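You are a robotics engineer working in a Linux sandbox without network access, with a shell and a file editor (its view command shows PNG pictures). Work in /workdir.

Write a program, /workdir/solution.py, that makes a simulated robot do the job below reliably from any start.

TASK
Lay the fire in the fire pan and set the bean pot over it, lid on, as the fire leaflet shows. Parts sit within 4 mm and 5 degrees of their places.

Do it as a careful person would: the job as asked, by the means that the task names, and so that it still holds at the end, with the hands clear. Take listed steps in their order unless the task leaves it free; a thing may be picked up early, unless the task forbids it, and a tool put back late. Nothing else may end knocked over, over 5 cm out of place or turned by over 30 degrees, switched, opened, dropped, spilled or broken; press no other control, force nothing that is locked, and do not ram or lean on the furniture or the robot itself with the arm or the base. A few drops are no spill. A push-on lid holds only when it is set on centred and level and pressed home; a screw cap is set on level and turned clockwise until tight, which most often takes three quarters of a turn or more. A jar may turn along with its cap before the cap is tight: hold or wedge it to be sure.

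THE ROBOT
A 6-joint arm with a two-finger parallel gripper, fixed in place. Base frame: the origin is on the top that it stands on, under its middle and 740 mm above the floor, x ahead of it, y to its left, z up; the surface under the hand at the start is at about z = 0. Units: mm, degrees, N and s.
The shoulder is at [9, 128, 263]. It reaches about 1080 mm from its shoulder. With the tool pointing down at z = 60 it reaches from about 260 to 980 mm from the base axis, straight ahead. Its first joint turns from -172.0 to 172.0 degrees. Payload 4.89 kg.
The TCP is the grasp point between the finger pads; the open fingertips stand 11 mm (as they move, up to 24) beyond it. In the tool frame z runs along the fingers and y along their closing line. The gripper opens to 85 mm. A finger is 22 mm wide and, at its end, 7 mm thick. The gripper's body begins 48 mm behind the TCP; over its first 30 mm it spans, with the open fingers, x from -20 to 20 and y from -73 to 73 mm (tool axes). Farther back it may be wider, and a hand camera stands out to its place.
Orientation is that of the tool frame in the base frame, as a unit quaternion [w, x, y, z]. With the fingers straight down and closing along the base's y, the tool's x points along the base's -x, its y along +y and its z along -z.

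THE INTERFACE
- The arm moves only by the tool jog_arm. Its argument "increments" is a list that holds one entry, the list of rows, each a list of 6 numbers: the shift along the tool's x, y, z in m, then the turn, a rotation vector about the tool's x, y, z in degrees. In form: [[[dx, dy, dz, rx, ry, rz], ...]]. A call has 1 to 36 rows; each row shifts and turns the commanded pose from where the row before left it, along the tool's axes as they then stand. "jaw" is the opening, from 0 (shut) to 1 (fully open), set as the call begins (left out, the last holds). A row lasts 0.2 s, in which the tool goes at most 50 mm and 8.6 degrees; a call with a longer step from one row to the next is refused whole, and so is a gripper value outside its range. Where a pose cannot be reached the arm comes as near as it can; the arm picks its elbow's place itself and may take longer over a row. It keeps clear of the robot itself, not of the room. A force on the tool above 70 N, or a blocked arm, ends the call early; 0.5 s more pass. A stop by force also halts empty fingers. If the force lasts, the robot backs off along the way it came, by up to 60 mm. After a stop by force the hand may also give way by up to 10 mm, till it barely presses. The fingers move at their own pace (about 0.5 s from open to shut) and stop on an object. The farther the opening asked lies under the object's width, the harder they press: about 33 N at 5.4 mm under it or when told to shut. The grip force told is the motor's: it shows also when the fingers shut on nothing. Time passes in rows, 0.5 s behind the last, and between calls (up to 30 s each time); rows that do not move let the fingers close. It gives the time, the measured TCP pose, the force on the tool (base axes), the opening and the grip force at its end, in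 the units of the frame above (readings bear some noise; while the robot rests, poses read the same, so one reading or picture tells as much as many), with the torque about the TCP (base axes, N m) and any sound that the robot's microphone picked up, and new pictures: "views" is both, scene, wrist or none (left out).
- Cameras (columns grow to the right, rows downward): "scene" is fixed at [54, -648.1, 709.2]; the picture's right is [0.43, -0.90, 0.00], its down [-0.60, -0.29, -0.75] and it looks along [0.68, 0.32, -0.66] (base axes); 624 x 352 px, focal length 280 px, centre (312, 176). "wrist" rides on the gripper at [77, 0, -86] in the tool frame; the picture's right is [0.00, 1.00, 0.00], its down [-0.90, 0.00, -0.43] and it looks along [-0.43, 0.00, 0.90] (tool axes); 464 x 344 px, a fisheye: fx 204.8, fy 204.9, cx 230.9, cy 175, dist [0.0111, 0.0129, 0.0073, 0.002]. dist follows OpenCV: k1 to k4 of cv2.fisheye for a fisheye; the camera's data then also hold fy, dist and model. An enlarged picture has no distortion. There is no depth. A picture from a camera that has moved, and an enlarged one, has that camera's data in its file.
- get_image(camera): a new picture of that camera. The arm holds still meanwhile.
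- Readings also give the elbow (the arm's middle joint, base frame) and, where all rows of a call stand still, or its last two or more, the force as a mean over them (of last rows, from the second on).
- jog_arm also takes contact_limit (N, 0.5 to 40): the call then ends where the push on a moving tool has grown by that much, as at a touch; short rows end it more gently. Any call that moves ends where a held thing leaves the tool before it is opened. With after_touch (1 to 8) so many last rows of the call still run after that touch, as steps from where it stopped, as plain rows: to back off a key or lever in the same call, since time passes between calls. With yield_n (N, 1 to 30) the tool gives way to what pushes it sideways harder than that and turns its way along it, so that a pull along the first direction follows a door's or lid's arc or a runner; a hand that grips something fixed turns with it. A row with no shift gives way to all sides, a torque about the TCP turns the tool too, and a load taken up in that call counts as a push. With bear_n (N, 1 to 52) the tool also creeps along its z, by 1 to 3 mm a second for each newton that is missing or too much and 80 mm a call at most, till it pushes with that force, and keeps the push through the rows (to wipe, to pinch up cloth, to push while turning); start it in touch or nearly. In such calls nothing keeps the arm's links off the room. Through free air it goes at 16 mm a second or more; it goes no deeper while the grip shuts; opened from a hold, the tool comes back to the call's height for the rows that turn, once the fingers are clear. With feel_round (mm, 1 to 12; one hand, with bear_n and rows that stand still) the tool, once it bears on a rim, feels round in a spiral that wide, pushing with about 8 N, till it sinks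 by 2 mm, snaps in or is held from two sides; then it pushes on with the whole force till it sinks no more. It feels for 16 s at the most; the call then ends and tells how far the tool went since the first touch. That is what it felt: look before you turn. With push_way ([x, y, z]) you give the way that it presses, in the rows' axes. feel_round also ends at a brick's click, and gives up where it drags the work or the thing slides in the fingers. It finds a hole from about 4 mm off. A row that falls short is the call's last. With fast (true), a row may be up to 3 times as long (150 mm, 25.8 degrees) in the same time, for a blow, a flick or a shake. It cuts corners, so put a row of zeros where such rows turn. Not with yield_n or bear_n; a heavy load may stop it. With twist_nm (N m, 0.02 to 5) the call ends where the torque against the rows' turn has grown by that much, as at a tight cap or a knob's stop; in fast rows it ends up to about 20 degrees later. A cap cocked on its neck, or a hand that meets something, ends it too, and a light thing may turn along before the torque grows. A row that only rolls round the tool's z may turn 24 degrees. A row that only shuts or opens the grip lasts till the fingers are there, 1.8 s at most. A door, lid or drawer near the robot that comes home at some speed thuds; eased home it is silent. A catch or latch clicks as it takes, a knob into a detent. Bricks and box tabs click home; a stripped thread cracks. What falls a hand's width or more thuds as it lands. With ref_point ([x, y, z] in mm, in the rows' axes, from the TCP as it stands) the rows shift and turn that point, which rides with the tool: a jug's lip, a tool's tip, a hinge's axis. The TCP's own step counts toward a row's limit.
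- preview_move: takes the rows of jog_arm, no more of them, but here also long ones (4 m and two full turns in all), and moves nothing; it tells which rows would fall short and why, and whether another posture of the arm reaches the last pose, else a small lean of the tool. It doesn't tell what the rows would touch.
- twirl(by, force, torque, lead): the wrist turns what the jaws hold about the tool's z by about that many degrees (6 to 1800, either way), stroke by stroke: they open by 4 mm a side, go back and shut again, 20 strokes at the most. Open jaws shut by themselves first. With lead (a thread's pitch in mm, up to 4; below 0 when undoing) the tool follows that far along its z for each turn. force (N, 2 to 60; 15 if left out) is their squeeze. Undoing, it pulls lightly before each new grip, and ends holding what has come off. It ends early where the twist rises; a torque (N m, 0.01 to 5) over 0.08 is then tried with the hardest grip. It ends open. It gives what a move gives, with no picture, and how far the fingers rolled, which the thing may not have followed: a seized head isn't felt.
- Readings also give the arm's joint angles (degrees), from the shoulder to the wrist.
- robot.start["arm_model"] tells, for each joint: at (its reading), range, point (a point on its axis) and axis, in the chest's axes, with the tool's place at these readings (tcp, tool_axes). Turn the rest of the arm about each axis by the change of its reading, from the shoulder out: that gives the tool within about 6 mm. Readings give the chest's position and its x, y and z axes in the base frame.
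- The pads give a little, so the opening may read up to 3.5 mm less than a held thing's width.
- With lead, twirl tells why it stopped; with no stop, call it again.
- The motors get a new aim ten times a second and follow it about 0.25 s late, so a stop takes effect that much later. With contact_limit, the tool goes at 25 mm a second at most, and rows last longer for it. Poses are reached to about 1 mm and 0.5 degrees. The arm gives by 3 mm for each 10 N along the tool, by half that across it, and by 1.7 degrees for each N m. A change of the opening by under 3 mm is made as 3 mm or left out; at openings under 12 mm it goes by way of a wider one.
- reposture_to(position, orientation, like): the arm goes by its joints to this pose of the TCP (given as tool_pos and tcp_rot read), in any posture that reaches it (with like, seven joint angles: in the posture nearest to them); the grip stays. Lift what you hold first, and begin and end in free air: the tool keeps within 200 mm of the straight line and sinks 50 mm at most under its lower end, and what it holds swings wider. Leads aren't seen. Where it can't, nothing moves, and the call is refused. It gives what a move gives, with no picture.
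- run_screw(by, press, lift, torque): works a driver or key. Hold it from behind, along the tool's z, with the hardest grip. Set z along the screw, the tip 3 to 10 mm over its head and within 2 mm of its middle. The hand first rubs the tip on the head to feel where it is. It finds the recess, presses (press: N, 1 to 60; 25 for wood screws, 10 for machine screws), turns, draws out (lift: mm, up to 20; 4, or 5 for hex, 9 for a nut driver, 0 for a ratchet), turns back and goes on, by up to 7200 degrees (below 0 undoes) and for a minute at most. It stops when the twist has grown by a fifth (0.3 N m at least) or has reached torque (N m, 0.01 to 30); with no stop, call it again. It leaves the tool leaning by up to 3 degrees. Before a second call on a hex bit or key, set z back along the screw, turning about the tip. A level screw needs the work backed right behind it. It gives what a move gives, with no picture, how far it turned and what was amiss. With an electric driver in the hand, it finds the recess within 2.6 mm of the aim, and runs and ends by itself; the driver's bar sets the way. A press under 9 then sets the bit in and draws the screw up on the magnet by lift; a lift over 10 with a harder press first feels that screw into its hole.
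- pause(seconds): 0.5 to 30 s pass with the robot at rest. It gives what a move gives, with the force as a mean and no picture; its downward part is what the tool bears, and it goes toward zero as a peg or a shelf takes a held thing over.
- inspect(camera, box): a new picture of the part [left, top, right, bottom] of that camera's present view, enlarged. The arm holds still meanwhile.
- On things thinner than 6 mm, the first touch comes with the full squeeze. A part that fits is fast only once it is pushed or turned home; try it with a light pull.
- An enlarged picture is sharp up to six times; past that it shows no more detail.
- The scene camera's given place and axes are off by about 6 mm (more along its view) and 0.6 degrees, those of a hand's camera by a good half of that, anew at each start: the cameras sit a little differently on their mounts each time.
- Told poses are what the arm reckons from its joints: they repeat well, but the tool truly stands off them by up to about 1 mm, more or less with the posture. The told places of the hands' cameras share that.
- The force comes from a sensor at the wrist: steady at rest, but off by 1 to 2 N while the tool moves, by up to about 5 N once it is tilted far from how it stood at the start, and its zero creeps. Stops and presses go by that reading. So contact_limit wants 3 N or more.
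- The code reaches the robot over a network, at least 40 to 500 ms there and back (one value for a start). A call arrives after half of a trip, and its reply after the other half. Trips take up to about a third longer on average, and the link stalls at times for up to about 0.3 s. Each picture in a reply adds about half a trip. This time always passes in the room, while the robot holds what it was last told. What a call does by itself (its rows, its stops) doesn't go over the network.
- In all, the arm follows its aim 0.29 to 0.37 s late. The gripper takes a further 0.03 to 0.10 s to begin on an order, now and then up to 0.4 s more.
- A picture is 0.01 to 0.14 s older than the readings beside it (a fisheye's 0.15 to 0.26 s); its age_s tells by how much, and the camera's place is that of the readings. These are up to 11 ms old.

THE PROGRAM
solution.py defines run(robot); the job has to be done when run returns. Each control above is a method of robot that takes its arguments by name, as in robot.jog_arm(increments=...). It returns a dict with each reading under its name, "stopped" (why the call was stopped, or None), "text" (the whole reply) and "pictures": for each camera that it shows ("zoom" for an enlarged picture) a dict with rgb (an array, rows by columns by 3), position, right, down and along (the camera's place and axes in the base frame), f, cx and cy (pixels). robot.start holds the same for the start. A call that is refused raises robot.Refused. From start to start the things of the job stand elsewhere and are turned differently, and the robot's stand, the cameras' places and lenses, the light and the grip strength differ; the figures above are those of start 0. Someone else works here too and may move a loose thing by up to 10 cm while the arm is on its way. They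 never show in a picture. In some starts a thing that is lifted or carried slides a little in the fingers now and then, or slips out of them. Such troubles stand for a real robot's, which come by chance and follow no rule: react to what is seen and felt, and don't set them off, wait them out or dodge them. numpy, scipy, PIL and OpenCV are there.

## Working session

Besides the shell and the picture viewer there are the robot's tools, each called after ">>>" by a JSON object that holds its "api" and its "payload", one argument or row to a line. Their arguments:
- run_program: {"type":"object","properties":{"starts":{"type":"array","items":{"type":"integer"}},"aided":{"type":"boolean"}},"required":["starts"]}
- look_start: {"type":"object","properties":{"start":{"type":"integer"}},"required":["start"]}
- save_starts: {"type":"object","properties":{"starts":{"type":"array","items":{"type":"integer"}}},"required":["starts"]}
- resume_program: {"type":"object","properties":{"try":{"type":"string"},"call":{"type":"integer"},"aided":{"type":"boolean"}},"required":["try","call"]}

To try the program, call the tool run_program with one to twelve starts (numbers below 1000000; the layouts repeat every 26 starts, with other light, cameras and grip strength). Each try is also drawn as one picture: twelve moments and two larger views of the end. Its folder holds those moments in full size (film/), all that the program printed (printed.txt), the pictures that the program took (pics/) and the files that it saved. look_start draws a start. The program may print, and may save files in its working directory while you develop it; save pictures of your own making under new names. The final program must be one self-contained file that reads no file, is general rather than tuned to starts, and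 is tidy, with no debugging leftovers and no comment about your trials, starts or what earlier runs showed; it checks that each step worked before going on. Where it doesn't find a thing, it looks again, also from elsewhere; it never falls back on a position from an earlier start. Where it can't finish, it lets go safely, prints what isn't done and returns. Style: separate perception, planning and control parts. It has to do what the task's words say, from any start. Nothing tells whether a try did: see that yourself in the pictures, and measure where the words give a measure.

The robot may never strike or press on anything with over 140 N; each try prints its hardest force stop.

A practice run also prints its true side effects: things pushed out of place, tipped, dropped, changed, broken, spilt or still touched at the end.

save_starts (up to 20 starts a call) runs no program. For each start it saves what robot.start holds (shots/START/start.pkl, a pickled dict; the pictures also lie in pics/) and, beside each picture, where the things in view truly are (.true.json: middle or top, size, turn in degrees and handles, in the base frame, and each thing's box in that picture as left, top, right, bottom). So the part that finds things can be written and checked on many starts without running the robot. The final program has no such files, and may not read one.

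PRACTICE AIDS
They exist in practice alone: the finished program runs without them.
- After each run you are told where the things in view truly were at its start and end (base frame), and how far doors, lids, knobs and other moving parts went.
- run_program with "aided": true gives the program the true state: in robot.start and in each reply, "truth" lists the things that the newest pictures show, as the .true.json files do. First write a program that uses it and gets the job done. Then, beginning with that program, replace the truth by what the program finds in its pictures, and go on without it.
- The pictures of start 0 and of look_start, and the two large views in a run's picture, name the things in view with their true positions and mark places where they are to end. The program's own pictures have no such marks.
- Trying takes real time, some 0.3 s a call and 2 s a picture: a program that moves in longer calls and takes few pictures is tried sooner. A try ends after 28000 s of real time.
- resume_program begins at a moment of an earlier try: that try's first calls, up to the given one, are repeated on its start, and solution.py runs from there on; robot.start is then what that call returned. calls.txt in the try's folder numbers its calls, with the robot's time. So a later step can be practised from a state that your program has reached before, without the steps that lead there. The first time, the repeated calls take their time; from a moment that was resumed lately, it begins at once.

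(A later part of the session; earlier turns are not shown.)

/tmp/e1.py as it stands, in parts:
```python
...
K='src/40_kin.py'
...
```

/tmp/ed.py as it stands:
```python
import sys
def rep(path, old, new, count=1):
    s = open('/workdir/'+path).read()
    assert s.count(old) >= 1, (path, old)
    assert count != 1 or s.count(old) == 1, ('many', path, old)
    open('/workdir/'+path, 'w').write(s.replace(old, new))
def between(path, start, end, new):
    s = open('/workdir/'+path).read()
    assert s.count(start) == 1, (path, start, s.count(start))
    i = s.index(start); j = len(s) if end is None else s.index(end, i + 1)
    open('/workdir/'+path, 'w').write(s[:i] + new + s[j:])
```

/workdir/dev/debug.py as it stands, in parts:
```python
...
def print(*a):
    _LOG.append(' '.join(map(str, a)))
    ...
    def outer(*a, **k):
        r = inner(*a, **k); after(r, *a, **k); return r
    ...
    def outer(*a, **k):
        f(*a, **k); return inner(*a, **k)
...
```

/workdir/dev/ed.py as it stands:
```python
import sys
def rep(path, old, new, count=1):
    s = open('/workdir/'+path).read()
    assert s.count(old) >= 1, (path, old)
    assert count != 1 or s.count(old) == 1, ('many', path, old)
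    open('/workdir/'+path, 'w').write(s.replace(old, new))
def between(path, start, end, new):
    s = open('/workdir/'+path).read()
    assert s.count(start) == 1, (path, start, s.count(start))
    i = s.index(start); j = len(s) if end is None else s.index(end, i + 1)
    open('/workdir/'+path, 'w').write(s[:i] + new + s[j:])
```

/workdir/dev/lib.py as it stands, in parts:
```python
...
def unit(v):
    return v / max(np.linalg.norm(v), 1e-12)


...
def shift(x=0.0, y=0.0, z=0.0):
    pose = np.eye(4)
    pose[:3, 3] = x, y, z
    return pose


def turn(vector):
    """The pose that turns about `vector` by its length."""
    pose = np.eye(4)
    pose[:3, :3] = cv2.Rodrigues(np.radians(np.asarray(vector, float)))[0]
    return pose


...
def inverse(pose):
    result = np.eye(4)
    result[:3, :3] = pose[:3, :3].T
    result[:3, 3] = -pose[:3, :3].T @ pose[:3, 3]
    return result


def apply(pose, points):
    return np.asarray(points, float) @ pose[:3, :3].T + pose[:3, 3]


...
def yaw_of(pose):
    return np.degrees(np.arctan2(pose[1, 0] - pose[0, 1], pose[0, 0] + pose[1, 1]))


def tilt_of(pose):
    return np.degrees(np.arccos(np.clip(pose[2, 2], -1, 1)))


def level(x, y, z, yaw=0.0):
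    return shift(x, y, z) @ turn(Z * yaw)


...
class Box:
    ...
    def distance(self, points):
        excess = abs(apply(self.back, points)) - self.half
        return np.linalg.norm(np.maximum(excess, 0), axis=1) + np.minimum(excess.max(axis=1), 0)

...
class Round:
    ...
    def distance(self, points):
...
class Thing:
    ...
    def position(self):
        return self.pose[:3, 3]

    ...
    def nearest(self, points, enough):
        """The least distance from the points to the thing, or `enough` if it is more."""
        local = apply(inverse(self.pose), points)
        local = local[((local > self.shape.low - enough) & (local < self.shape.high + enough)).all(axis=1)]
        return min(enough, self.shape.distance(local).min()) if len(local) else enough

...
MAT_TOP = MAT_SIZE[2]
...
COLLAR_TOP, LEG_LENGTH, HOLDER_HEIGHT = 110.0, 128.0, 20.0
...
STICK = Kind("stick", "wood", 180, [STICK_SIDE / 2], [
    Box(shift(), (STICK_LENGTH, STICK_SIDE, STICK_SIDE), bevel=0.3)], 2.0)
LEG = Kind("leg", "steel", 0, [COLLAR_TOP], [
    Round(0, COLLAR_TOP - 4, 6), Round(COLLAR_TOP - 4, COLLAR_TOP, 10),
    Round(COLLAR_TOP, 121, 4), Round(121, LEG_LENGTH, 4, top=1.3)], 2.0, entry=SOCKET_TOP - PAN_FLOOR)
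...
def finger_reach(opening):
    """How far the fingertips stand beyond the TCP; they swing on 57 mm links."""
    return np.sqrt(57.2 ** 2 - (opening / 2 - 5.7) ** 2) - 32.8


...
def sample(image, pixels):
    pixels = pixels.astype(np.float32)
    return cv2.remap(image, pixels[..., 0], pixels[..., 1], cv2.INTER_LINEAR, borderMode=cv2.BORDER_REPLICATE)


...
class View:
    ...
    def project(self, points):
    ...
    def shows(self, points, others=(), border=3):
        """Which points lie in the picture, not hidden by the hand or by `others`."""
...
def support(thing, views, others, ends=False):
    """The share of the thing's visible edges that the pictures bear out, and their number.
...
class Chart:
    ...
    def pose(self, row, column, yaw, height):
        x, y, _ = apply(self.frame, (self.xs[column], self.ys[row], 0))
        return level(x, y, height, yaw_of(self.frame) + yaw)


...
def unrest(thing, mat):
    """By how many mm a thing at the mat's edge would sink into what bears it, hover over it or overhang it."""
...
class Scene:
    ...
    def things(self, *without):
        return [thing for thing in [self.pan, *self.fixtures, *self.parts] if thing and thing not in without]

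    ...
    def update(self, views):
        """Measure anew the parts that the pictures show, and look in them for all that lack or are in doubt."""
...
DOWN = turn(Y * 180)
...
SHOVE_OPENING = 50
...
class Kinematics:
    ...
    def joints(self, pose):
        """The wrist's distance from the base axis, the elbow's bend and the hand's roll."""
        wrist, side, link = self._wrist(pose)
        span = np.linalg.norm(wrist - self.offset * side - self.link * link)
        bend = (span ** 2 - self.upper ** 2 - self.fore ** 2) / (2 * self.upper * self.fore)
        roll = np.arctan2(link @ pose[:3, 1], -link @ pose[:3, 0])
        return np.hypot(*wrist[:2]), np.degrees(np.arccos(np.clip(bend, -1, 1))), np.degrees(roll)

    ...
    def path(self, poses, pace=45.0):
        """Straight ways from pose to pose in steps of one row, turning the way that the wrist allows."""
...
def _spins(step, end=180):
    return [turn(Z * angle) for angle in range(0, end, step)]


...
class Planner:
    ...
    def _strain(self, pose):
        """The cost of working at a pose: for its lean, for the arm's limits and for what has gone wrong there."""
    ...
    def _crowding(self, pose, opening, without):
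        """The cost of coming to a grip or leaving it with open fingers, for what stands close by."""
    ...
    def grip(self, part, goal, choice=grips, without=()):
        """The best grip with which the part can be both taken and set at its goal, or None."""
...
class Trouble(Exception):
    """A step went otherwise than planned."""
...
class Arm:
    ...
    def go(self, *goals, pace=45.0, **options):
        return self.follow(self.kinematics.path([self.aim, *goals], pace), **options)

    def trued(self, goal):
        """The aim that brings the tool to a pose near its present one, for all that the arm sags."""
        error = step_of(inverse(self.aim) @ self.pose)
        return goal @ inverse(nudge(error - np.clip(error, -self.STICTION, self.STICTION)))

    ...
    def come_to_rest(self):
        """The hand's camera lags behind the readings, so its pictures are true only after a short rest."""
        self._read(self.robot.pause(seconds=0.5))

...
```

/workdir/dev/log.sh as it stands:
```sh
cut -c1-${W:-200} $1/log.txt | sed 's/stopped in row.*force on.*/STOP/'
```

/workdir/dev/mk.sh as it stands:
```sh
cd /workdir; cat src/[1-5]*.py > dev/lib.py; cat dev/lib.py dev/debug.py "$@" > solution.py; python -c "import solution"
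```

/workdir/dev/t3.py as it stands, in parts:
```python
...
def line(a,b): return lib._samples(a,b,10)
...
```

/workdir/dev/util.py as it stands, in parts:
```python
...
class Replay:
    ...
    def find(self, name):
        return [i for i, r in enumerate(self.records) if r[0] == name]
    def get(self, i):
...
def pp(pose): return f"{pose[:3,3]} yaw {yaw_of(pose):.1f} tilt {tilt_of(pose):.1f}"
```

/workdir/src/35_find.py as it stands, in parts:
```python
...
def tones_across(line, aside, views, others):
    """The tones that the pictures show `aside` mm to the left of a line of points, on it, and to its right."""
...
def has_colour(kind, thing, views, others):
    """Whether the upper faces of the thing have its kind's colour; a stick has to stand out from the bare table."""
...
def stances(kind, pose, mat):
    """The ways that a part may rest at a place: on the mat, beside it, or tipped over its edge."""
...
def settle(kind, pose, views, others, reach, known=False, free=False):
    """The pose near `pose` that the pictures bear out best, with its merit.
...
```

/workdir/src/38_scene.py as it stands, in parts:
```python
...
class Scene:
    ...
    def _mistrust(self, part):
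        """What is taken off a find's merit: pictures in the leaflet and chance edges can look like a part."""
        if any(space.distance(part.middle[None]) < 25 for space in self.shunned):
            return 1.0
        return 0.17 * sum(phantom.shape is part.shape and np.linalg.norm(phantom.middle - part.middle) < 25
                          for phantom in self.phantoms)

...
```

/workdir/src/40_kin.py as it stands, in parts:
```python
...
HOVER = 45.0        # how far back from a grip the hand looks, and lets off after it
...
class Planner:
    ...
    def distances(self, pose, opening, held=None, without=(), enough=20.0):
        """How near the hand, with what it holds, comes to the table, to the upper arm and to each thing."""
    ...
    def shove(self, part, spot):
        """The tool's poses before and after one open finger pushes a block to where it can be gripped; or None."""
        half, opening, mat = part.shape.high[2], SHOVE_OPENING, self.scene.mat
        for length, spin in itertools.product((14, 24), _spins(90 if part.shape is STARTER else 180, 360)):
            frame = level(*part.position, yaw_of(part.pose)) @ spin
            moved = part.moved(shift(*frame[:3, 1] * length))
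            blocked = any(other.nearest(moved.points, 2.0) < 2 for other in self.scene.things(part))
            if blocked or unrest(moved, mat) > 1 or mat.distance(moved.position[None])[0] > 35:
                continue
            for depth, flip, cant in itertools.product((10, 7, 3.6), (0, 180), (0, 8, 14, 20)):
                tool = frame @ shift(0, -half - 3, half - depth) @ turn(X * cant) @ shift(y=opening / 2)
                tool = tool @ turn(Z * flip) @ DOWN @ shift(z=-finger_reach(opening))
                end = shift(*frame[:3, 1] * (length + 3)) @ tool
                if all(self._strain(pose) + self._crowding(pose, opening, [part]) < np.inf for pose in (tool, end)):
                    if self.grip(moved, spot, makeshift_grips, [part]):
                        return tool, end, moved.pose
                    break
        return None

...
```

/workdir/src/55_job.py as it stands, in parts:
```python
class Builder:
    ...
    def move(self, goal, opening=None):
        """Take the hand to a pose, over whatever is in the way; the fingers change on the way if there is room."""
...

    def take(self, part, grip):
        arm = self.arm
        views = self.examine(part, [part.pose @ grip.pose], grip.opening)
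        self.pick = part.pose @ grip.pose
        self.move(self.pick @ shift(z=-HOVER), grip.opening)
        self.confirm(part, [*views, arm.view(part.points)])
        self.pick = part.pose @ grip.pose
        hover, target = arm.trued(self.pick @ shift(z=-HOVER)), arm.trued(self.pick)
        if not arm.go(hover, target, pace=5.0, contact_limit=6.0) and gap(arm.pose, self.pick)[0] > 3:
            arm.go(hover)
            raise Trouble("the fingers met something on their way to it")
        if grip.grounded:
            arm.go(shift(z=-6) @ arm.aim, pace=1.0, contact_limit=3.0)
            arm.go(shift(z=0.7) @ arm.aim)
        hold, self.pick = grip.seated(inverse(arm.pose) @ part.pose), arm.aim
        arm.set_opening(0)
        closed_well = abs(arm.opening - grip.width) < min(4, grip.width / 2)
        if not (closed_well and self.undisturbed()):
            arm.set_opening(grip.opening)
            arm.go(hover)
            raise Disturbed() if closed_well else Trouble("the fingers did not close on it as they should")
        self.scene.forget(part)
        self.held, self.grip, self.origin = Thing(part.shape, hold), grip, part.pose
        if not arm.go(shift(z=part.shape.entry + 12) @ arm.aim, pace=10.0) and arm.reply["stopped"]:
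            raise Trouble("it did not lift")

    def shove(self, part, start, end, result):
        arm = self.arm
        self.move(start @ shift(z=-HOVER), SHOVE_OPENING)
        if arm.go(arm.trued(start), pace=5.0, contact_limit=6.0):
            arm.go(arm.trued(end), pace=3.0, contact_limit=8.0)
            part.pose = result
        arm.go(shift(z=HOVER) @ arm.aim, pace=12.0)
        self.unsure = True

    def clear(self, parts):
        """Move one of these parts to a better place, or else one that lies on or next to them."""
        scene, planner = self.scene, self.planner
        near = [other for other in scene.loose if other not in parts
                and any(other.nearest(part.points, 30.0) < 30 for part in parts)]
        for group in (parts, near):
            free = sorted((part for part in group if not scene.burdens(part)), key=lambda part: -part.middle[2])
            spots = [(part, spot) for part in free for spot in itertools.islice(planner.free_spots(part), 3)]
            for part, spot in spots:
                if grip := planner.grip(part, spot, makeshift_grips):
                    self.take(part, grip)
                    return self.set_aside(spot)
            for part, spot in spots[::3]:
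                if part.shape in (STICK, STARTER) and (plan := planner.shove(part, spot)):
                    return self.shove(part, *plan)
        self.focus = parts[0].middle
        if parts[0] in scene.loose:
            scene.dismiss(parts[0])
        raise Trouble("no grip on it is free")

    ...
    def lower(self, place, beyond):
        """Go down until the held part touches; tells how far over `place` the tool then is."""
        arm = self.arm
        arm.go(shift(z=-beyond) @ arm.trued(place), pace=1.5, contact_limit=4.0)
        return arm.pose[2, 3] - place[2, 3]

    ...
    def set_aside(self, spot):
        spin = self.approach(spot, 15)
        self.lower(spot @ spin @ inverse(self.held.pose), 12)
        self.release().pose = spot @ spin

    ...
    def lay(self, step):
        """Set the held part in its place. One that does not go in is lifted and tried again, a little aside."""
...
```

```bash
cd /workdir; cat > /tmp/e.py <<'EOF'
import sys; sys.path.insert(0,'/workdir/dev')
from ed import *
F='src/35_find.py'
between(F, 'def tones_across(', 'def stances(', '''def has_colour(kind, thing, views, others):
    """Whether the upper faces of the thing have its kind's colour."""
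    points = kind.points[abs(kind.points[:, 2] - kind.faces[0] + 3) < 6]
    points = apply(thing.pose, points - Z * 0.2)
    tones = [sample(view.tone, view.project(points)[None])[0][view.shows(points, others)] for view in views]
    tones = np.vstack(tones)
    if len(tones) < 5:
        return False
    _, red, blue = np.median(tones, axis=0) * (1, 1, -1)
    return {"wood": red - blue > 0.08, "steel": red - blue < 0.08,
            "blue": blue - red > 0.15, "iron": 0 < blue < 0.25}[kind.colour]


''')
between(F, 'def gleam(', 'def settle(', '''def tones_across(line, aside, views, others):
    """The tones that the pictures show `aside` mm to the left of a line of points, on it, and to its right."""
    tones = [np.zeros((3, 1, 3))]
    for view in views:
        step = aside * unit(np.cross(line[-1] - line[0], view.eye - line[0]))
        pixels = np.array([view.project(line + side * step) for side in (-1, 0, 1)])
        tones.append(sample(view.tone, pixels)[:, view.shows(line, others)])
    return np.hstack(tones)


def gleam(leg, views, others):
    """The share of a leg's shaft that shines brighter than what lies to either side of it."""
    left, middle, right = tones_across(apply(leg.pose, np.outer(np.arange(5, COLLAR_TOP - 5, 5), Z)), 7, views, others)
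    return (middle > np.maximum(left, right) + 0.1)[:, 0].mean()


def relief(stick, views, others):
    """From 0 to 1, how far a stick differs in tone from what lies to either side of it."""
    left, middle, right = tones_across(apply(stick.pose, np.outer(np.arange(-55, 56, 5), X)) + Z * 4, 16, views, others)
    return np.clip(5 * np.median(np.linalg.norm([left - middle, right - middle], axis=2).min(axis=0)) - 0.5, 0, 1)


def merit(thing, views, others):
    """How well the pictures bear out a pose.

    A stick could slide along its long edges, so its ends count extra; on the bare table, seams between the boards
    can pass for its edges, so there it has to stand out. A lying leg shows more by its gleam.
    """
    share, count = support(thing, views, others)
    if thing.shape is STICK:
        share = 0.7 * share + 0.3 * support(thing, views, others, ends=True)[0]
        if thing.points[:, 2].min() < MAT_TOP - 2.5:
            share = 0.7 * share + 0.3 * relief(thing, views, others)
    elif thing.shape is LEG and tilt_of(thing.pose) > 60:
        share = 0.7 * share + 0.3 * gleam(thing, views, others)
    return share * (count >= 20)


''')
EOF
python3 /tmp/e.py; sh dev/mk.sh; cd dev; export OMP_NUM_THREADS=1 OPENBLAS_NUM_THREADS=1; python3 t16.py 029_start17:9:143:151:184 029_start18:9 029_start24:9 028_start19:9 028_start15:9 028_start22:9
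```

```text
start17 9 24s built 0>0 leg[430, 33, 76]T0 e4 T4
start17 143 5s built 9>9 stick[1027, 59, 9]T0 MISS; GHOST stick[165, 48, 9]; leg[430, 33, 76]T0 e4 T4
start17 151 15s built 9>9 stick[1027, 59, 9]T0 MISS; leg[430, 33, 76]T0 e4 T4
start17 184 3s built 9>9 stick[1027, 59, 9]T0 MISS; GHOST stick[114, 152, 18]; leg[430, 33, 76]T0 e4 T4
start19 9 31s built 0>0 stick[554, -74, 17]T21 e1 T36; stick[1008, 58, 21]T0 e8 T8; leg[430, 83, 76]T0 e4 T4
start15 9 20s built 0>0 stick[894, -69, 19]T21 e2 T10
9 updates, 6 with remarks
```

```bash
cd /workdir; cat > /tmp/e.py <<'EOF'
import sys; sys.path.insert(0,'/workdir/dev')
from ed import *
rep('src/35_find.py', "share = 0.7 * share + 0.3 * relief(thing, views, others)", "share *= 0.65 + 0.35 * relief(thing, views, others)")
rep('src/35_find.py', "if thing.points[:, 2].min() < MAT_TOP - 2.5:", "if thing.points[:, 2].min() < MAT_TOP - 1.5:")
EOF
python3 /tmp/e.py; sh dev/mk.sh; cd dev; export OMP_NUM_THREADS=1 OPENBLAS_NUM_THREADS=1; python3 t16.py 029_start17:9:143:151:184:198 029_start18:9 029_start24:9 028_start19:9 028_start15:9 028_start22:9
```

```text
start17 9 35s built 0>0 stick[1027, 59, 9]T0 MISS; GHOST stick[115, 162, 21]; leg[430, 33, 76]T0 e4 T4
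start17 143 17s built 9>9 stick[1027, 59, 9]T0 MISS; leg[430, 33, 76]T0 e4 T4
start17 184 8s built 9>9 stick[1027, 59, 9]T0 MISS; GHOST stick[25, 148, 47]; leg[430, 33, 76]T0 e4 T4
start17 198 4s built 9>9 stick[1027, 59, 9]T0 MISS; GHOST stick[114, 150, 19]; leg[430, 33, 76]T0 e4 T4
start19 9 29s built 0>0 stick[554, -74, 17]T21 e1 T36; leg[430, 83, 76]T0 e4 T4
start15 9 20s built 0>0 stick[894, -69, 19]T21 e2 T10
10 updates, 7 with remarks
```

```bash
cd /workdir; cat > /tmp/v.py <<'EOF'
import sys; sys.path.insert(0,'/workdir/dev')
from util import *
R = Replay('/workdir/runs/029_start17')
(scene, views), _ = R.get(9)
for name in ('detect', 'rummage'):
    def wrapf(f=getattr(lib, name), name=name):
        def g(kind, count, views, others, mat, **k):
            r = f(kind, count, views, others, mat, **k)
            if kind is STICK: print(name, count, [(t.middle.round().tolist(), round(tilt_of(t.pose)), round(float(s),2), round(float(relief(t, views, others)),2)) for t, s in r if s < 0.8])
            return r
        return g
    setattr(lib, name, wrapf())
scene.update(views)
EOF
export OMP_NUM_THREADS=1 OPENBLAS_NUM_THREADS=1; python3 /tmp/v.py
```

```text
detect 8 [([1006.0, -103.0, 22.0], 2, 0.75, 1.0), ([1027.0, 59.0, 9.0], 0, 0.64, 1.0), ([115.0, 162.0, 21.0], 21, 0.65, 0.7), ([775.0, -103.0, 21.0], 0, 0.5, 1.0)]
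```

```bash
cd /workdir; cat > /tmp/e.py <<'EOF'
import sys; sys.path.insert(0,'/workdir/dev')
from ed import *
rep('src/38_scene.py', '''        """What is taken off a find's merit: pictures in the leaflet and chance edges can look like a part."""
        if any(space.distance(part.middle[None]) < 25 for space in self.shunned):
            return 1.0
''', '''        """What is taken off a find's merit: the leaflet's drawings and the stand's edges can look like a part."""
        at_stand = part.shape.colour == "wood" and np.hypot(*part.middle[:2]) < 230
        if at_stand or any(space.distance(part.middle[None]) < 25 for space in self.shunned):
            return 1.0
''')
EOF
python3 /tmp/e.py; sh dev/mk.sh; cd dev; export OMP_NUM_THREADS=1 OPENBLAS_NUM_THREADS=1; python3 t16.py 029_start17:9:143:184:198; cd ..; mkdir -p bak/src_030; cp src/* bak/src_030
```

```text
start17 9 34s built 0>0 leg[430, 33, 76]T0 e4 T4
start17 143 16s built 9>9 stick[1027, 59, 9]T0 MISS; leg[430, 33, 76]T0 e4 T4
4 updates, 4 with remarks
```

>>> {"api": "run_program", "payload": {
  "starts": [17,45,51,47,49,32],
  "aided": true
}}

```text
start 17: the program ran to its end; ended at 1332 s after 705 calls; force stops 0; side effects: none; picture: runs/030_start17/film.png
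truly, at the start (base frame, mm): fire grate middle [800.0, 143.0, 18.0], turned 0.0 degrees; fire starter middle [433.0, -17.0, 27.0], turned 28.0 degrees; kindling stick middle [595.0, -39.0, 21.0], turned 0.0 degrees; kindling stick middle [595.0, -88.0, 21.0], turned 0.0 degrees; kindling stick middle [804.0, 25.0, 21.0], turned -148.0 degrees; kindling stick middle [745.0, -56.0, 21.0], turned 6.0 degrees; kindling stick middle [775.0, -107.0, 21.0], turned 7.0 degrees; kindling stick middle [1027.0, 59.0, 9.0], turned 90.0 degrees; kindling stick middle [947.0, -39.0, 21.0], turned 0.0 degrees; kindling stick middle [1006.0, -103.0, 21.0], turned -12.0 degrees; steel leg middle [430.0, 33.0, 76.0], turned 0.0 degrees; steel leg middle [430.0, 88.0, 76.0], turned 0.0 degrees; steel leg middle [430.0, 143.0, 76.0], turned 0.0 degrees; steel leg middle [430.0, 198.0, 76.0], turned 0.0 degrees; pot ring middle [280.0, 123.0, 25.0], turned 0.0 degrees; blue bean pot middle [950.0, 133.0, 40.0], turned 0.0 degrees
truly, at the end (base frame, mm): fire grate middle [595.0, 113.0, 22.0], turned 0.0 degrees; fire starter middle [595.0, 113.0, 42.0], turned 90.0 degrees; kindling stick middle [595.0, 152.0, 36.0], turned 0.0 degrees; kindling stick middle [596.0, 72.0, 36.0], turned 0.0 degrees; kindling stick middle [636.0, 113.0, 54.0], turned -90.0 degrees; kindling stick middle [555.0, 112.0, 54.0], turned 90.0 degrees; kindling stick middle [596.0, 72.0, 72.0], turned 0.0 degrees; kindling stick middle [1027.0, 59.0, 9.0], turned 90.0 degrees; kindling stick middle [596.0, 153.0, 72.0], turned 0.0 degrees; kindling stick middle [635.0, 112.0, 90.0], turned -90.0 degrees; steel leg middle [430.0, 33.0, 76.0], turned 0.0 degrees; steel leg middle [430.0, 88.0, 76.0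], turned 0.0 degrees; steel leg middle [430.0, 143.0, 76.0], turned 0.0 degrees; steel leg middle [430.0, 198.0, 76.0], turned 0.0 degrees; pot ring middle [280.0, 123.0, 25.0], turned 0.0 degrees; blue bean pot middle [899.0, 137.0, 40.0], turned 86.0 degrees

start 45: the program ran to its end; ended at 915 s after 662 calls; force stops 0; side effects: none; picture: runs/030_start45/film.png
truly, at the start (base frame, mm): fire grate middle [800.0, 193.0, 18.0], turned 0.0 degrees; fire starter middle [352.0, -43.0, 27.0], turned 129.0 degrees; kindling stick middle [595.0, 11.0, 21.0], turned 0.0 degrees; kindling stick middle [554.0, -74.0, 17.0], turned 166.0 degrees; kindling stick middle [790.0, 60.0, 21.0], turned 0.0 degrees; kindling stick middle [733.0, 6.0, 21.0], turned 0.0 degrees; kindling stick middle [804.0, -52.0, 21.0], turned -13.0 degrees; kindling stick middle [1008.0, 58.0, 21.0], turned -165.0 degrees; kindling stick middle [947.0, 11.0, 21.0], turned 0.0 degrees; kindling stick middle [947.0, -38.0, 21.0], turned 0.0 degrees; steel leg middle [430.0, 83.0, 76.0], turned 0.0 degrees; steel leg middle [430.0, 138.0, 76.0], turned 0.0 degrees; steel leg middle [430.0, 193.0, 76.0], turned 0.0 degrees; steel leg middle [430.0, 248.0, 76.0], turned 0.0 degrees; pot ring middle [280.0, 173.0, 25.0], turned 0.0 degrees; blue bean pot middle [951.0, 245.0, 40.0], turned 168.0 degrees
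truly, at the end (base frame, mm): fire grate middle [594.0, 162.0, 22.0], turned 0.0 degrees; fire starter middle [594.0, 163.0, 42.0], turned 180.0 degrees; kindling stick middle [594.0, 203.0, 36.0], turned 0.0 degrees; kindling stick middle [635.0, 163.0, 54.0], turned -90.0 degrees; kindling stick middle [555.0, 163.0, 54.0], turned 90.0 degrees; kindling stick middle [595.0, 123.0, 36.0], turned 0.0 degrees; kindling stick middle [594.0, 123.0, 72.0], turned 0.0 degrees; kindling stick middle [555.0, 163.0, 90.0], turned -90.0 degrees; kindling stick middle [595.0, 203.0, 72.0], turned 0.0 degrees; kindling stick middle [634.0, 163.0, 90.0], turned 90.0 degrees; steel leg middle [678.0, 80.0, 80.0], turned 3.0 degrees; steel leg middle [678.0, 246.0, 80.0], turned 27.0 degrees; steel leg middle [512.0, 245.0, 80.0], turned 3.0 degrees; steel leg middle [513.0, 80.0, 80.0], turned -34.0 degrees; pot ring middle [596.0, 163.0, 130.0], turned 0.0 degrees; blue bean pot middle [595.0, 165.0, 162.0], turned 89.0 degrees

start 51: the program ran to its end; ended at 828 s after 634 calls; force stops 0; side effects: none; picture: runs/030_start51/film.png
truly, at the start (base frame, mm): fire grate middle [800.0, 143.0, 18.0], turned 0.0 degrees; fire starter middle [376.0, -67.0, 27.0], turned 50.0 degrees; kindling stick middle [595.0, -39.0, 21.0], turned 0.0 degrees; kindling stick middle [466.0, -71.0, 21.0], turned -74.0 degrees; kindling stick middle [790.0, 10.0, 21.0], turned 0.0 degrees; kindling stick middle [790.0, -39.0, 21.0], turned 0.0 degrees; kindling stick middle [707.0, -111.0, 21.0], turned 153.0 degrees; kindling stick middle [947.0, 10.0, 21.0], turned 0.0 degrees; kindling stick middle [947.0, -39.0, 21.0], turned 0.0 degrees; kindling stick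 middle [947.0, -88.0, 21.0], turned 0.0 degrees; steel leg middle [430.0, 33.0, 76.0], turned 0.0 degrees; steel leg middle [430.0, 88.0, 76.0], turned 0.0 degrees; steel leg middle [430.0, 143.0, 76.0], turned 0.0 degrees; steel leg middle [430.0, 198.0, 76.0], turned 0.0 degrees; pot ring middle [280.0, 123.0, 25.0], turned 0.0 degrees; blue bean pot middle [957.0, 185.0, 40.0], turned 146.0 degrees
truly, at the end (base frame, mm): fire grate middle [595.0, 112.0, 22.0], turned 0.0 degrees; fire starter middle [596.0, 113.0, 42.0], turned 90.0 degrees; kindling stick middle [595.0, 153.0, 36.0], turned 0.0 degrees; kindling stick middle [554.0, 113.0, 54.0], turned -90.0 degrees; kindling stick middle [595.0, 73.0, 36.0], turned 0.0 degrees; kindling stick middle [635.0, 113.0, 54.0], turned -90.0 degrees; kindling stick middle [595.0, 73.0, 72.0], turned -180.0 degrees; kindling stick middle [595.0, 152.0, 72.0], turned 0.0 degrees; kindling stick middle [635.0, 113.0, 90.0], turned 90.0 degrees; kindling stick middle [555.0, 113.0, 90.0], turned 90.0 degrees; steel leg middle [678.0, 31.0, 80.0], turned 15.0 degrees; steel leg middle [678.0, 196.0, 80.0], turned 15.0 degrees; steel leg middle [512.0, 196.0, 80.0], turned 0.0 degrees; steel leg middle [512.0, 30.0, 80.0], turned 1.0 degrees; pot ring middle [594.0, 114.0, 130.0], turned 0.0 degrees; blue bean pot middle [595.0, 114.0, 162.0], turned 91.0 degrees

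start 47: the program ran to its end; ended at 975 s after 645 calls; force stops 0; side effects: none; picture: runs/030_start47/film.png
truly, at the start (base frame, mm): fire grate middle [750.0, 93.0, 18.0], turned 0.0 degrees; fire starter middle [446.0, -156.0, 27.0], turned -177.0 degrees; kindling stick middle [545.0, -89.0, 21.0], turned 0.0 degrees; kindling stick middle [537.0, -167.0, 19.0], turned -14.0 degrees; kindling stick middle [747.0, -6.0, 21.0], turned -6.0 degrees; kindling stick middle [731.0, -82.0, 21.0], turned -15.0 degrees; kindling stick middle [705.0, -168.0, 20.0], turned 22.0 degrees; kindling stick middle [907.0, 54.0, 21.0], turned 157.0 degrees; kindling stick middle [910.0, -67.0, 21.0], turned 160.0 degrees; kindling stick middle [960.0, -157.0, 21.0], turned -3.0 degrees; steel leg middle [380.0, -17.0, 76.0], turned 0.0 degrees; steel leg middle [380.0, 38.0, 76.0], turned 0.0 degrees; steel leg middle [380.0, 93.0, 76.0], turned 0.0 degrees; steel leg middle [380.0, 148.0, 76.0], turned 0.0 degrees; pot ring middle [230.0, 73.0, 25.0], turned 0.0 degrees; blue bean pot middle [915.0, 163.0, 40.0], turned 79.0 degrees
truly, at the end (base frame, mm): fire grate middle [545.0, 63.0, 22.0], turned 0.0 degrees; fire starter middle [545.0, 63.0, 42.0], turned -180.0 degrees; kindling stick middle [545.0, 103.0, 36.0], turned 0.0 degrees; kindling stick middle [505.0, 63.0, 54.0], turned 90.0 degrees; kindling stick middle [545.0, 23.0, 36.0], turned 0.0 degrees; kindling stick middle [585.0, 63.0, 54.0], turned -90.0 degrees; kindling stick middle [546.0, 22.0, 72.0], turned 0.0 degrees; kindling stick middle [545.0, 103.0, 72.0], turned -180.0 degrees; kindling stick middle [586.0, 62.0, 90.0], turned 90.0 degrees; kindling stick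 middle [505.0, 63.0, 90.0], turned 90.0 degrees; steel leg middle [628.0, -19.0, 80.0], turned 15.0 degrees; steel leg middle [628.0, 146.0, 80.0], turned 21.0 degrees; steel leg middle [462.0, 146.0, 80.0], turned 1.0 degrees; steel leg middle [462.0, -20.0, 80.0], turned -29.0 degrees; pot ring middle [546.0, 63.0, 130.0], turned 0.0 degrees; blue bean pot middle [545.0, 64.0, 162.0], turned 91.0 degrees

start 49: the program ran to its end; ended at 780 s after 625 calls; force stops 0; side effects: none; picture: runs/030_start49/film.png
truly, at the start (base frame, mm): fire grate middle [800.0, 143.0, 18.0], turned 0.0 degrees; fire starter middle [367.0, -28.0, 27.0], turned -116.0 degrees; kindling stick middle [613.0, -84.0, 21.0], turned 179.0 degrees; kindling stick middle [466.0, -70.0, 21.0], turned -105.0 degrees; kindling stick middle [790.0, 10.0, 21.0], turned 0.0 degrees; kindling stick middle [790.0, -39.0, 21.0], turned 0.0 degrees; kindling stick middle [793.0, -106.0, 21.0], turned -151.0 degrees; kindling stick middle [1019.0, 25.0, 20.0], turned -6.0 degrees; kindling stick middle [947.0, -39.0, 21.0], turned 0.0 degrees; kindling stick middle [947.0, -88.0, 21.0], turned 0.0 degrees; steel leg middle [430.0, 33.0, 76.0], turned 0.0 degrees; steel leg middle [430.0, 88.0, 76.0], turned 0.0 degrees; steel leg middle [430.0, 143.0, 76.0], turned 0.0 degrees; steel leg middle [430.0, 198.0, 76.0], turned 0.0 degrees; pot ring middle [280.0, 123.0, 25.0], turned 0.0 degrees; blue bean pot middle [958.0, 181.0, 40.0], turned -23.0 degrees
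truly, at the end (base frame, mm): fire grate middle [594.0, 113.0, 22.0], turned 0.0 degrees; fire starter middle [594.0, 113.0, 42.0], turned -90.0 degrees; kindling stick middle [595.0, 153.0, 36.0], turned -180.0 degrees; kindling stick middle [555.0, 112.0, 54.0], turned -90.0 degrees; kindling stick middle [595.0, 72.0, 36.0], turned 0.0 degrees; kindling stick middle [635.0, 114.0, 54.0], turned -90.0 degrees; kindling stick middle [595.0, 73.0, 72.0], turned 180.0 degrees; kindling stick middle [555.0, 113.0, 90.0], turned -90.0 degrees; kindling stick middle [595.0, 153.0, 72.0], turned 0.0 degrees; kindling stick middle [635.0, 113.0, 90.0], turned 90.0 degrees; steel leg middle [678.0, 30.0, 80.0], turned 8.0 degrees; steel leg middle [678.0, 196.0, 80.0], turned 15.0 degrees; steel leg middle [512.0, 196.0, 80.0], turned 0.0 degrees; steel leg middle [512.0, 30.0, 80.0], turned -15.0 degrees; pot ring middle [595.0, 113.0, 130.0], turned 0.0 degrees; blue bean pot middle [594.0, 114.0, 162.0], turned -89.0 degrees

start 32: the program ran to its end; ended at 772 s after 561 calls; force stops 0; side effects: none; picture: runs/030_start32/film.png
truly, at the start (base frame, mm): fire grate middle [750.0, 93.0, 18.0], turned 0.0 degrees; fire starter middle [368.0, -141.0, 27.0], turned 93.0 degrees; kindling stick middle [545.0, -89.0, 21.0], turned 0.0 degrees; kindling stick middle [545.0, -138.0, 21.0], turned 0.0 degrees; kindling stick middle [740.0, -40.0, 21.0], turned 0.0 degrees; kindling stick middle [939.0, 26.0, 21.0], turned 14.0 degrees; kindling stick middle [740.0, -138.0, 21.0], turned 0.0 degrees; kindling stick middle [923.0, -36.0, 21.0], turned 172.0 degrees; kindling stick middle [915.0, -99.0, 21.0], turned 180.0 degrees; kindling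 stick middle [954.0, -185.0, 9.0], turned -9.0 degrees; steel leg middle [380.0, -17.0, 76.0], turned 0.0 degrees; steel leg middle [380.0, 38.0, 76.0], turned 0.0 degrees; steel leg middle [380.0, 93.0, 76.0], turned 0.0 degrees; steel leg middle [380.0, 148.0, 76.0], turned 0.0 degrees; pot ring middle [230.0, 73.0, 25.0], turned 0.0 degrees; blue bean pot middle [906.0, 176.0, 40.0], turned 36.0 degrees
truly, at the end (base frame, mm): fire grate middle [544.0, 63.0, 22.0], turned 0.0 degrees; fire starter middle [544.0, 63.0, 42.0], turned 90.0 degrees; kindling stick middle [545.0, 104.0, 36.0], turned 0.0 degrees; kindling stick middle [545.0, 24.0, 36.0], turned 0.0 degrees; kindling stick middle [505.0, 63.0, 54.0], turned -90.0 degrees; kindling stick middle [546.0, 103.0, 72.0], turned 0.0 degrees; kindling stick middle [585.0, 62.0, 54.0], turned -90.0 degrees; kindling stick middle [545.0, 23.0, 72.0], turned -180.0 degrees; kindling stick middle [585.0, 63.0, 90.0], turned -90.0 degrees; kindling stick middle [504.0, 62.0, 90.0], turned -90.0 degrees; steel leg middle [628.0, -20.0, 80.0], turned 15.0 degrees; steel leg middle [628.0, 146.0, 80.0], turned 30.0 degrees; steel leg middle [463.0, 146.0, 80.0], turned 0.0 degrees; steel leg middle [463.0, -20.0, 80.0], turned -30.0 degrees; pot ring middle [546.0, 63.0, 130.0], turned 0.0 degrees; blue bean pot middle [546.0, 62.0, 162.0], turned 90.0 degrees
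```

```bash
cd /workdir; for s in 17 45 51 47 49 32; do echo "--- $s"; grep -h "TROUBLE\|NOTE\|SCORE\|Stopped\|SHOVE" runs/030_start$s/log.txt | cut -c1-190 | uniq -c | head -20; done
```

```text
--- 17
      1 TROUBLE the grate - it is no longer where it was t=79.4
      1 NOTE clear [('stick', 1021, 59, 15)]
      1   SHOVE None
      1 NOTE clear [('stick', 1021, 59, 15)]
      1 TROUBLE a stick of layer 4 - the fingers met something on their way to it t=448.9
      1 NOTE clear [('stick', 1027, 58, 9)]
      1   SHOVE None
      1 TROUBLE a stick of layer 4 - no grip on it is free t=468.5
      1 NOTE clear [('stick', 1027, 58, 9)]
      1   SHOVE None
      1 TROUBLE a stick of layer 4 - no grip on it is free t=496.8
      1 NOTE clear [('stick', 1026, 58, 9)]
      1   SHOVE None
      1 TROUBLE a stick of layer 4 - no grip on it is free t=521.0
      1 NOTE clear [('stick', 1023, 99, 20)]
      1 TROUBLE a stick of layer 4 - it is no longer where it was t=696.1
      1 NOTE clear [('stick', 1023, 99, 20)]
      1 TROUBLE a stick of layer 4 - it is no longer where it was t=854.7
      1 TROUBLE a stick of layer 4 - it is no longer where it was t=968.0
      1 TROUBLE a stick of layer 4 - it is nowhere to be seen t=1118.2
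--- 45
      1 TROUBLE a stick of layer 2 - the fingers did not close on it as they should t=253.4
      1 TROUBLE a leg - it slipped out of the fingers t=622.5
      1 TROUBLE a leg - it slipped out of the fingers t=664.5
      1 TROUBLE a leg - it slipped out of the fingers t=706.0
      1 SCORE gra 1.5/0 sta 1.0/0 sti 1.0/0 sti 0.0/0 sti 0.0/0 sti 0.0/0 sti 1.0/0 sti 0.0/0 sti 1.0/0 sti 0.0/0 leg 0.1/-0 leg 1.0/-0 leg 0.1/-0 leg 0.9/0 rin 1.0/0 pot 2.0/-1 lid 2.3/0
--- 51
      1 TROUBLE the fire starter - it is no longer where it was t=148.2
      1 TROUBLE a leg - it slipped out of the fingers t=586.1
      1 SCORE gra 1.1/0 sta 1.0/0 sti 0.0/0 sti 0.0/0 sti 1.0/0 sti 0.0/0 sti 0.0/0 sti 1.0/0 sti 0.0/0 sti 0.0/0 leg 0.1/-0 leg 0.1/0 leg 1.0/-0 leg 0.1/-0 rin 1.4/0 pot 1.0/1 lid ?
--- 47
      1 TROUBLE a stick of layer 2 - it is no longer where it was t=281.9
      1 TROUBLE a stick of layer 2 - the pan or a part in it has been moved t=337.1
      1 TROUBLE a stick of layer 2 - it slipped out of the fingers t=390.8
      1 TROUBLE a leg - it slipped out of the fingers t=629.6
      1 SCORE gra 0.5/0 sta 0.0/0 sti 0.0/0 sti 0.0/0 sti 0.0/0 sti 0.0/0 sti 1.4/0 sti 0.0/0 sti 1.4/0 sti 0.0/0 leg 0.1/-0 leg 0.1/-0 leg 1.0/-0 leg 0.1/0 rin 1.0/0 pot 1.0/1 lid ?
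--- 49
      1 TROUBLE a stick of layer 4 - it slipped out of the fingers t=377.9
      1 TROUBLE a leg - the pan or a part in it has been moved t=556.6
      1 TROUBLE the pot ring - it slipped out of the fingers t=630.3
      8 NOTE route refused by preview
      1 SCORE gra 1.1/0 sta 1.0/0 sti 0.0/0 sti 1.0/0 sti 1.0/0 sti 1.0/0 sti 0.0/0 sti 0.0/0 sti 0.0/0 sti 0.0/0 leg 0.1/-0 leg 0.1/0 leg 0.1/-0 leg 0.1/0 rin 0.0/0 pot 1.4/1 lid ?
--- 32
      1 TROUBLE a stick of layer 1 - the pan or a part in it has been moved t=165.5
      1 SCORE gra 1.1/0 sta 1.0/0 sti 1.0/0 sti 1.0/0 sti 0.0/0 sti 1.0/0 sti 0.0/0 sti 1.0/0 sti 0.0/0 sti 1.4/0 leg 0.1/-0 leg 0.9/0 leg 0.1/-0 leg 0.9/0 rin 1.0/0 pot 1.4/0 lid ?
```

```bash
cd /workdir; cat > /tmp/v.py <<'EOF'
import sys; sys.path.insert(0,'/workdir/dev')
from util import *
R = Replay('/workdir/runs/030_start17'); idx = R.find('shove'); print(idx)
(planner, part, spot), _ = R.get(idx[1]); K = planner.kinematics; scene = planner.scene
print(pp(part.pose), pp(spot), K.length, K.upper, K.fore, [(p.shape.name, p.middle.round()) for p in scene.loose if p.middle[0] > 800])
for x in (1027, 1041, 1051, 1065):
    print(x, [(c, round(K.joints(shift(x,59,8) @ turn(Y*-c) @ DOWN @ turn(Z*90) @ shift(z=-22))[1])) for c in (10,14,17,20,25,30)])
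half, opening, mat = 9, SHOVE_OPENING, scene.mat
for length, spin in itertools.product((14, 24), lib._spins(180, 360)):
    frame = level(*part.position, yaw_of(part.pose)) @ spin
    moved = part.moved(shift(*frame[:3, 1] * length))
    print(length, moved.position, [o.shape for o in scene.things(part) if o.nearest(moved.points, 2.0) < 2], unrest(moved, mat), mat.distance(moved.position[None]), planner.grip(moved, spot, makeshift_grips, [part]) is not None)
    if moved.position[0] > 1030:
        for depth, cant in itertools.product((7, 3.6), (14, 20, 26)):
            tool = frame @ shift(0, -half - 3, half - depth) @ turn(X * cant) @ shift(y=opening / 2)
            tool = tool @ DOWN @ shift(z=-finger_reach(opening))
            end = shift(*frame[:3, 1] * (length + 3)) @ tool
            print('   ', depth, cant, [(round(planner._strain(p),1), round(planner._crowding(p, opening, [part]),1)) for p in (tool, end)])
EOF
export OMP_NUM_THREADS=1 OPENBLAS_NUM_THREADS=1; python3 /tmp/v.py; W=200 sh dev/log.sh runs/030_start17 | grep -n "NOTE clear" -A14 | sed -n 1,34p
```

```text
[154, 187, 200, 213]
[1027.01   57.71    9.  ] yaw 90.2 tilt 0.0 [895.72  36.19  21.05] yaw 0.2 tilt 0.0 242.07957640592147 424.9658506823982 392.0309511688382 [('pot', array([898., 136.,  40.])), ('stick', array([1027.,   58.,    9.]))]
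1027 [(10, 9), (14, 25), (17, 31), (20, 37), (25, 44), (30, 49)]
1041 [(10, 0), (14, 12), (17, 23), (20, 30), (25, 38), (30, 44)]
1051 [(10, 0), (14, 0), (17, 14), (20, 24), (25, 33), (30, 40)]
1065 [(10, 0), (14, 0), (17, 0), (20, 10), (25, 26), (30, 34)]
14 [1013.01   57.67    9.  ] [<lib.Shape object at 0x7fb4cbea2350>] 4.467113039276092 [-1.64] False
14 [1041.01   57.75    9.  ] [] 0 [26.36] False
    7 14 [(np.float64(4.3), inf), (inf, np.float64(1.4))]
    7 20 [(np.float64(2.0), inf), (np.float64(3.3), np.float64(2.1))]
    7 26 [(np.float64(2.5), inf), (np.float64(2.5), np.float64(2.5))]
    3.6 14 [(np.float64(4.3), inf), (inf, np.float64(0.2))]
    3.6 20 [(np.float64(2.0), inf), (np.float64(3.3), np.float64(0.7))]
    3.6 26 [(np.float64(2.5), inf), (np.float64(2.5), np.float64(1.3))]
24 [1003.01   57.64    9.  ] [<lib.Shape object at 0x7fb4cbea2350>] 4.467110154959223 [-3.04] False
24 [1051.01   57.78    9.  ] [] 0 [36.36] True
    7 14 [(np.float64(4.3), inf), (inf, np.float64(0.0))]
    7 20 [(np.float64(2.0), inf), (inf, np.float64(0.0))]
    7 26 [(np.float64(2.5), inf), (np.float64(2.5), np.float64(0.0))]
    3.6 14 [(np.float64(4.3), inf), (inf, np.float64(0.0))]
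    3.6 20 [(np.float64(2.0), inf), (inf, np.float64(0.0))]
    3.6 26 [(np.float64(2.5), inf), (np.float64(2.5), np.float64(0.0))]
152:NOTE clear [('stick', 1021, 59, 15)]
153-  SHOVE None
154-== pot t=403.4 cpu=89: [950.57 132.85  12.  ] yaw 90.5 tilt 0.0 grip at [-41.14  23.75  62.3 ] lean 0 open 18 joints [871.91  41.77  26.66]
155-  [66] confirm pot True [950.02 132.84  12.  ] yaw 89.9 tilt 0.0 sup [0.91] | est-true [ 0.02 -0.16  0.  ] -0.1 T0
156-  [67] confirm pot True [949.99 132.38  12.  ] yaw 89.3 tilt 0.0 sup [0.9, 0.91] | est-true [-0.01 -0.62  0.  ] -0.7 T0
157-    touch 10 True t=419.4 at [925.5  91.1  75.3] err [-0.47 -0.88  1.  ] w=18.0 F=[-0.6, 0.1, -0.4]
158-    shut 1 True t=420.6 at [925.4  91.5  75.6] err [-0.57 -0.48  1.3 ] w=5.2 F=[-0.6, 1.3, 0.8]
159-  [68] side True pan 0.58/409 sti 0.70/84 sti 0.76/120 sti 0.80/108 sti 0.88/144
160-  SPOT [895.43 136.19  12.03] yaw 0.2 tilt 0.0
161-    touch 18 False t=428.4 at [936.5 111.9  89.1] err [-0.33 -1.   25.73] w=4.9 F=[1.8, 0.5, -0.2]
162-  proud 13.8
163:NOTE clear [('stick', 1021, 59, 15)]
164-== stick t=431.1 cpu=93: [1020.97   59.46   15.02] yaw 97.4 tilt 7.6 grip at [50.    4.39 24.92] lean 12 open 35 joints [916.45  17.38  79.83]
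165-  [69] confirm stick True [1027.66   58.27    9.  ] yaw 90.3 tilt 0.0 sup [0.69] | est-true [ 0.66 -0.73  0.  ] 0.3 T0
166-  [70] confirm stick True [1027.01   57.71    9.  ] yaw 90.2 tilt 0.0 sup [0.85, 0.96] | est-true [ 0.01 -1.29  0.  ] 0.2 T0
167-    touch 10 False t=447.8 at [1021.1  106.6   38.9] err [-1.37 -2.71  4.98] w=34.8 F=[-1.3, -0.3, -0.1]
168-TROUBLE a stick of layer 4 - the fingers met something on their way to it t=448.9
169-  [74] update 4 cpu=100 built 9 lacking 0: ring [280, 122, 25]; lid [310, -84, 30]; leg [430, 143, 76]; leg [430, 88, 76]; leg [431, 32, 76]; leg [430, 198, 76]; pot [898, 136, 40]; stick [1027, 58, 9
170:NOTE clear [('stick', 1027, 58, 9)]
171-  SHOVE None
172-TROUBLE a stick of layer 4 - no grip on it is free t=468.5
173-  [78] update 4 cpu=109 built 9 lacking 0: ring [280, 122, 25]; lid [310, -84, 30]; leg [430, 143, 76]; leg [430, 88, 76]; leg [431, 32, 76]; leg [430, 198, 76]; pot [898, 136, 40]; stick [1027, 58, 9
174:NOTE clear [('stick', 1027, 58, 9)]
175-  SHOVE None
176-TROUBLE a stick of layer 4 - no grip on it is free t=496.8
177-  [82] update 4 cpu=118 built 9 lacking 0: ring [280, 122, 25]; lid [310, -84, 30]; leg [430, 143, 76]; leg [430, 88, 76]; leg [431, 32, 76]; leg [430, 198, 76]; pot [898, 136, 40]; stick [1026, 58, 9
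178:NOTE clear [('stick', 1026, 58, 9)]
179-  SHOVE None
180-TROUBLE a stick of layer 4 - no grip on it is free t=521.0
181-  [86] update 4 cpu=141 built 9 lacking 1: ring [280, 122, 25]; lid [310, -84, 30]; leg [430, 143, 76]; leg [430, 88, 76]; leg [431, 32, 76]; leg [430, 198, 76]; pot [898, 136, 40]
182-  [90] update 4 cpu=184 built 9 lacking 1: ring [280, 122, 25]; lid [310, -84, 30]; leg [430, 143, 76]; leg [430, 88, 76]; leg [431, 32, 76]; leg [430, 198, 76]; pot [898, 136, 40]
183-  [94] update 4 cpu=210 built 9 lacking 1: ring [280, 122, 25]; lid [310, -84, 30]; leg [430, 143, 76]; leg [430, 88, 76]; leg [431, 32, 76]; leg [430, 198, 76]; pot [898, 136, 40]
184-  [98] update 4 cpu=228 built 9 lacking 0: ring [280, 122, 25]; lid [310, -84, 30]; leg [430, 143, 76]; leg [430, 88, 76]; leg [431, 32, 76]; leg [430, 198, 76]; pot [898, 136, 40]; stick [1023, 99, 2
185:NOTE clear [('stick', 1023, 99, 20)]
```

```bash
cd /workdir; cat > /tmp/e.py <<'EOF'
import sys; sys.path.insert(0,'/workdir/dev')
from ed import *
K='src/40_kin.py'; J='src/55_job.py'
rep(K, "itertools.product((14, 24), _spins(90", "itertools.product((14, 18, 22, 26), _spins(90")
rep(K, "itertools.product((10, 7, 3.6), (0, 180), (0, 8, 14, 20))", "itertools.product((10, 7, 3.6, 1.8), (0, 180), (0, 8, 14, 20, 25))")
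between(J, '    def shove(self', '    def clear(self', '''    def shove(self, part, start, end, result):
        """Push a part with one finger, which first feels for the mat so as to pass just over it."""
        arm = self.arm
        self.move(start @ shift(z=-HOVER), SHOVE_OPENING)
        arm.go(arm.trued(shift(z=4) @ start), pace=5.0, contact_limit=6.0)
        arm.go(arm.trued(shift(z=-3) @ start), pace=1.0, contact_limit=3.0)
        if arm.pose[2, 3] < start[2, 3] + 2:
            clear = shift(z=0.7) @ arm.aim
            arm.go(clear, end @ inverse(start) @ clear, pace=3.0, contact_limit=8.0)
            part.pose = result
        arm.go(shift(z=HOVER) @ arm.aim, pace=12.0)
        self.focus, self.unsure = part.middle, True

''')
rep(J, '''        self.lower(spot @ spin @ inverse(self.held.pose), 12)
''', '''        for _ in range(3):      # a swinging load can pass for a touch
            self.arm.come_to_rest()
            if self.lower(spot @ spin @ inverse(self.held.pose), 12) < 5:
                break
''')
rep(J, '''    def take(self, part, grip):
        arm = self.arm
''', '''    def take(self, part, grip):
        """Grip a part and lift it; gives False if a close look shows that the grip has to be chosen anew."""
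        arm = self.arm
''')
rep(J, '''        hover, target = arm.trued(self.pick @''', '''        if self.planner.distances(self.pick, grip.opening, without=[part]).min() < -0.5:
            return False
        hover, target = arm.trued(self.pick @''')
rep(J, '''            raise Trouble("it did not lift")
''', '''            raise Trouble("it did not lift")
        return True
''')
rep(J, '''                    self.take(part, grip)
                    return self.set_aside(spot)
''', '''                    return self.take(part, grip) and self.set_aside(spot)
''')
rep(J, '''                self.take(part, grip)
                return self.lay(step)
''', '''                return self.take(part, grip) and self.lay(step)
''')
EOF
python3 /tmp/e.py; sh dev/mk.sh; cat > /tmp/v.py <<'EOF'
import sys; sys.path.insert(0,'/workdir/dev')
from util import *
R = Replay('/workdir/runs/030_start17'); idx = R.find('shove')
for i in idx[1:]:
    (planner, part, spot), _ = R.get(i); t=time.time()
    r = planner.shove(part, spot); print(r and [pp(p) for p in r], time.time()-t)
EOF
export OMP_NUM_THREADS=1 OPENBLAS_NUM_THREADS=1; python3 /tmp/v.py; grep -n "" runs/030_start17/calls.txt | awk '$2>446 && $2<452' | head; cat dev/only_legs.py
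```

```text
['[1028.78   57.72   45.84] yaw 90.2 tilt 155.0', '[1053.78   57.79   45.84] yaw 90.2 tilt 155.0', '[1049.01   57.78    9.  ] yaw 90.2 tilt 0.0'] 4.298790216445923
['[1028.36   58.36   45.84] yaw 90.1 tilt 155.0', '[1053.36   58.39   45.84] yaw 90.1 tilt 155.0', '[1048.59   58.39    9.  ] yaw 90.1 tilt 0.0'] 4.0522966384887695
['[1030.34   58.14   44.53] yaw 90.1 tilt 160.0', '[1055.34   58.19   44.53] yaw 90.1 tilt 160.0', '[1048.05   58.17    9.  ] yaw 90.1 tilt 0.0'] 4.129619598388672
337:337 447.8 s jog_arm
338:338 448.9 s jog_arm
339:339 449.2 s preview_move


# ---- only the upper works, with many drops
_all_steps = leaflet_steps
def leaflet_steps():
    return [s for s in _all_steps() if s.kind in (LEG, RING, POT, LID)]
_INJECT.update(p=0.5, left=5)
_inner_update2 = Scene.update
def _update_all(scene, views):
    if not hasattr(scene, 'extra'):
        steps = scene.steps; scene.steps = _all_steps(); _inner_update2(scene, views)
        scene.extra = [p for p in scene.loose if p.shape in (GRATE, STARTER, STICK)]
        scene.loose = [p for p in scene.loose if p not in scene.extra]; scene.fixtures += scene.extra; scene.steps = steps
    else: _inner_update2(scene, views)
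Scene.update = _update_all
```

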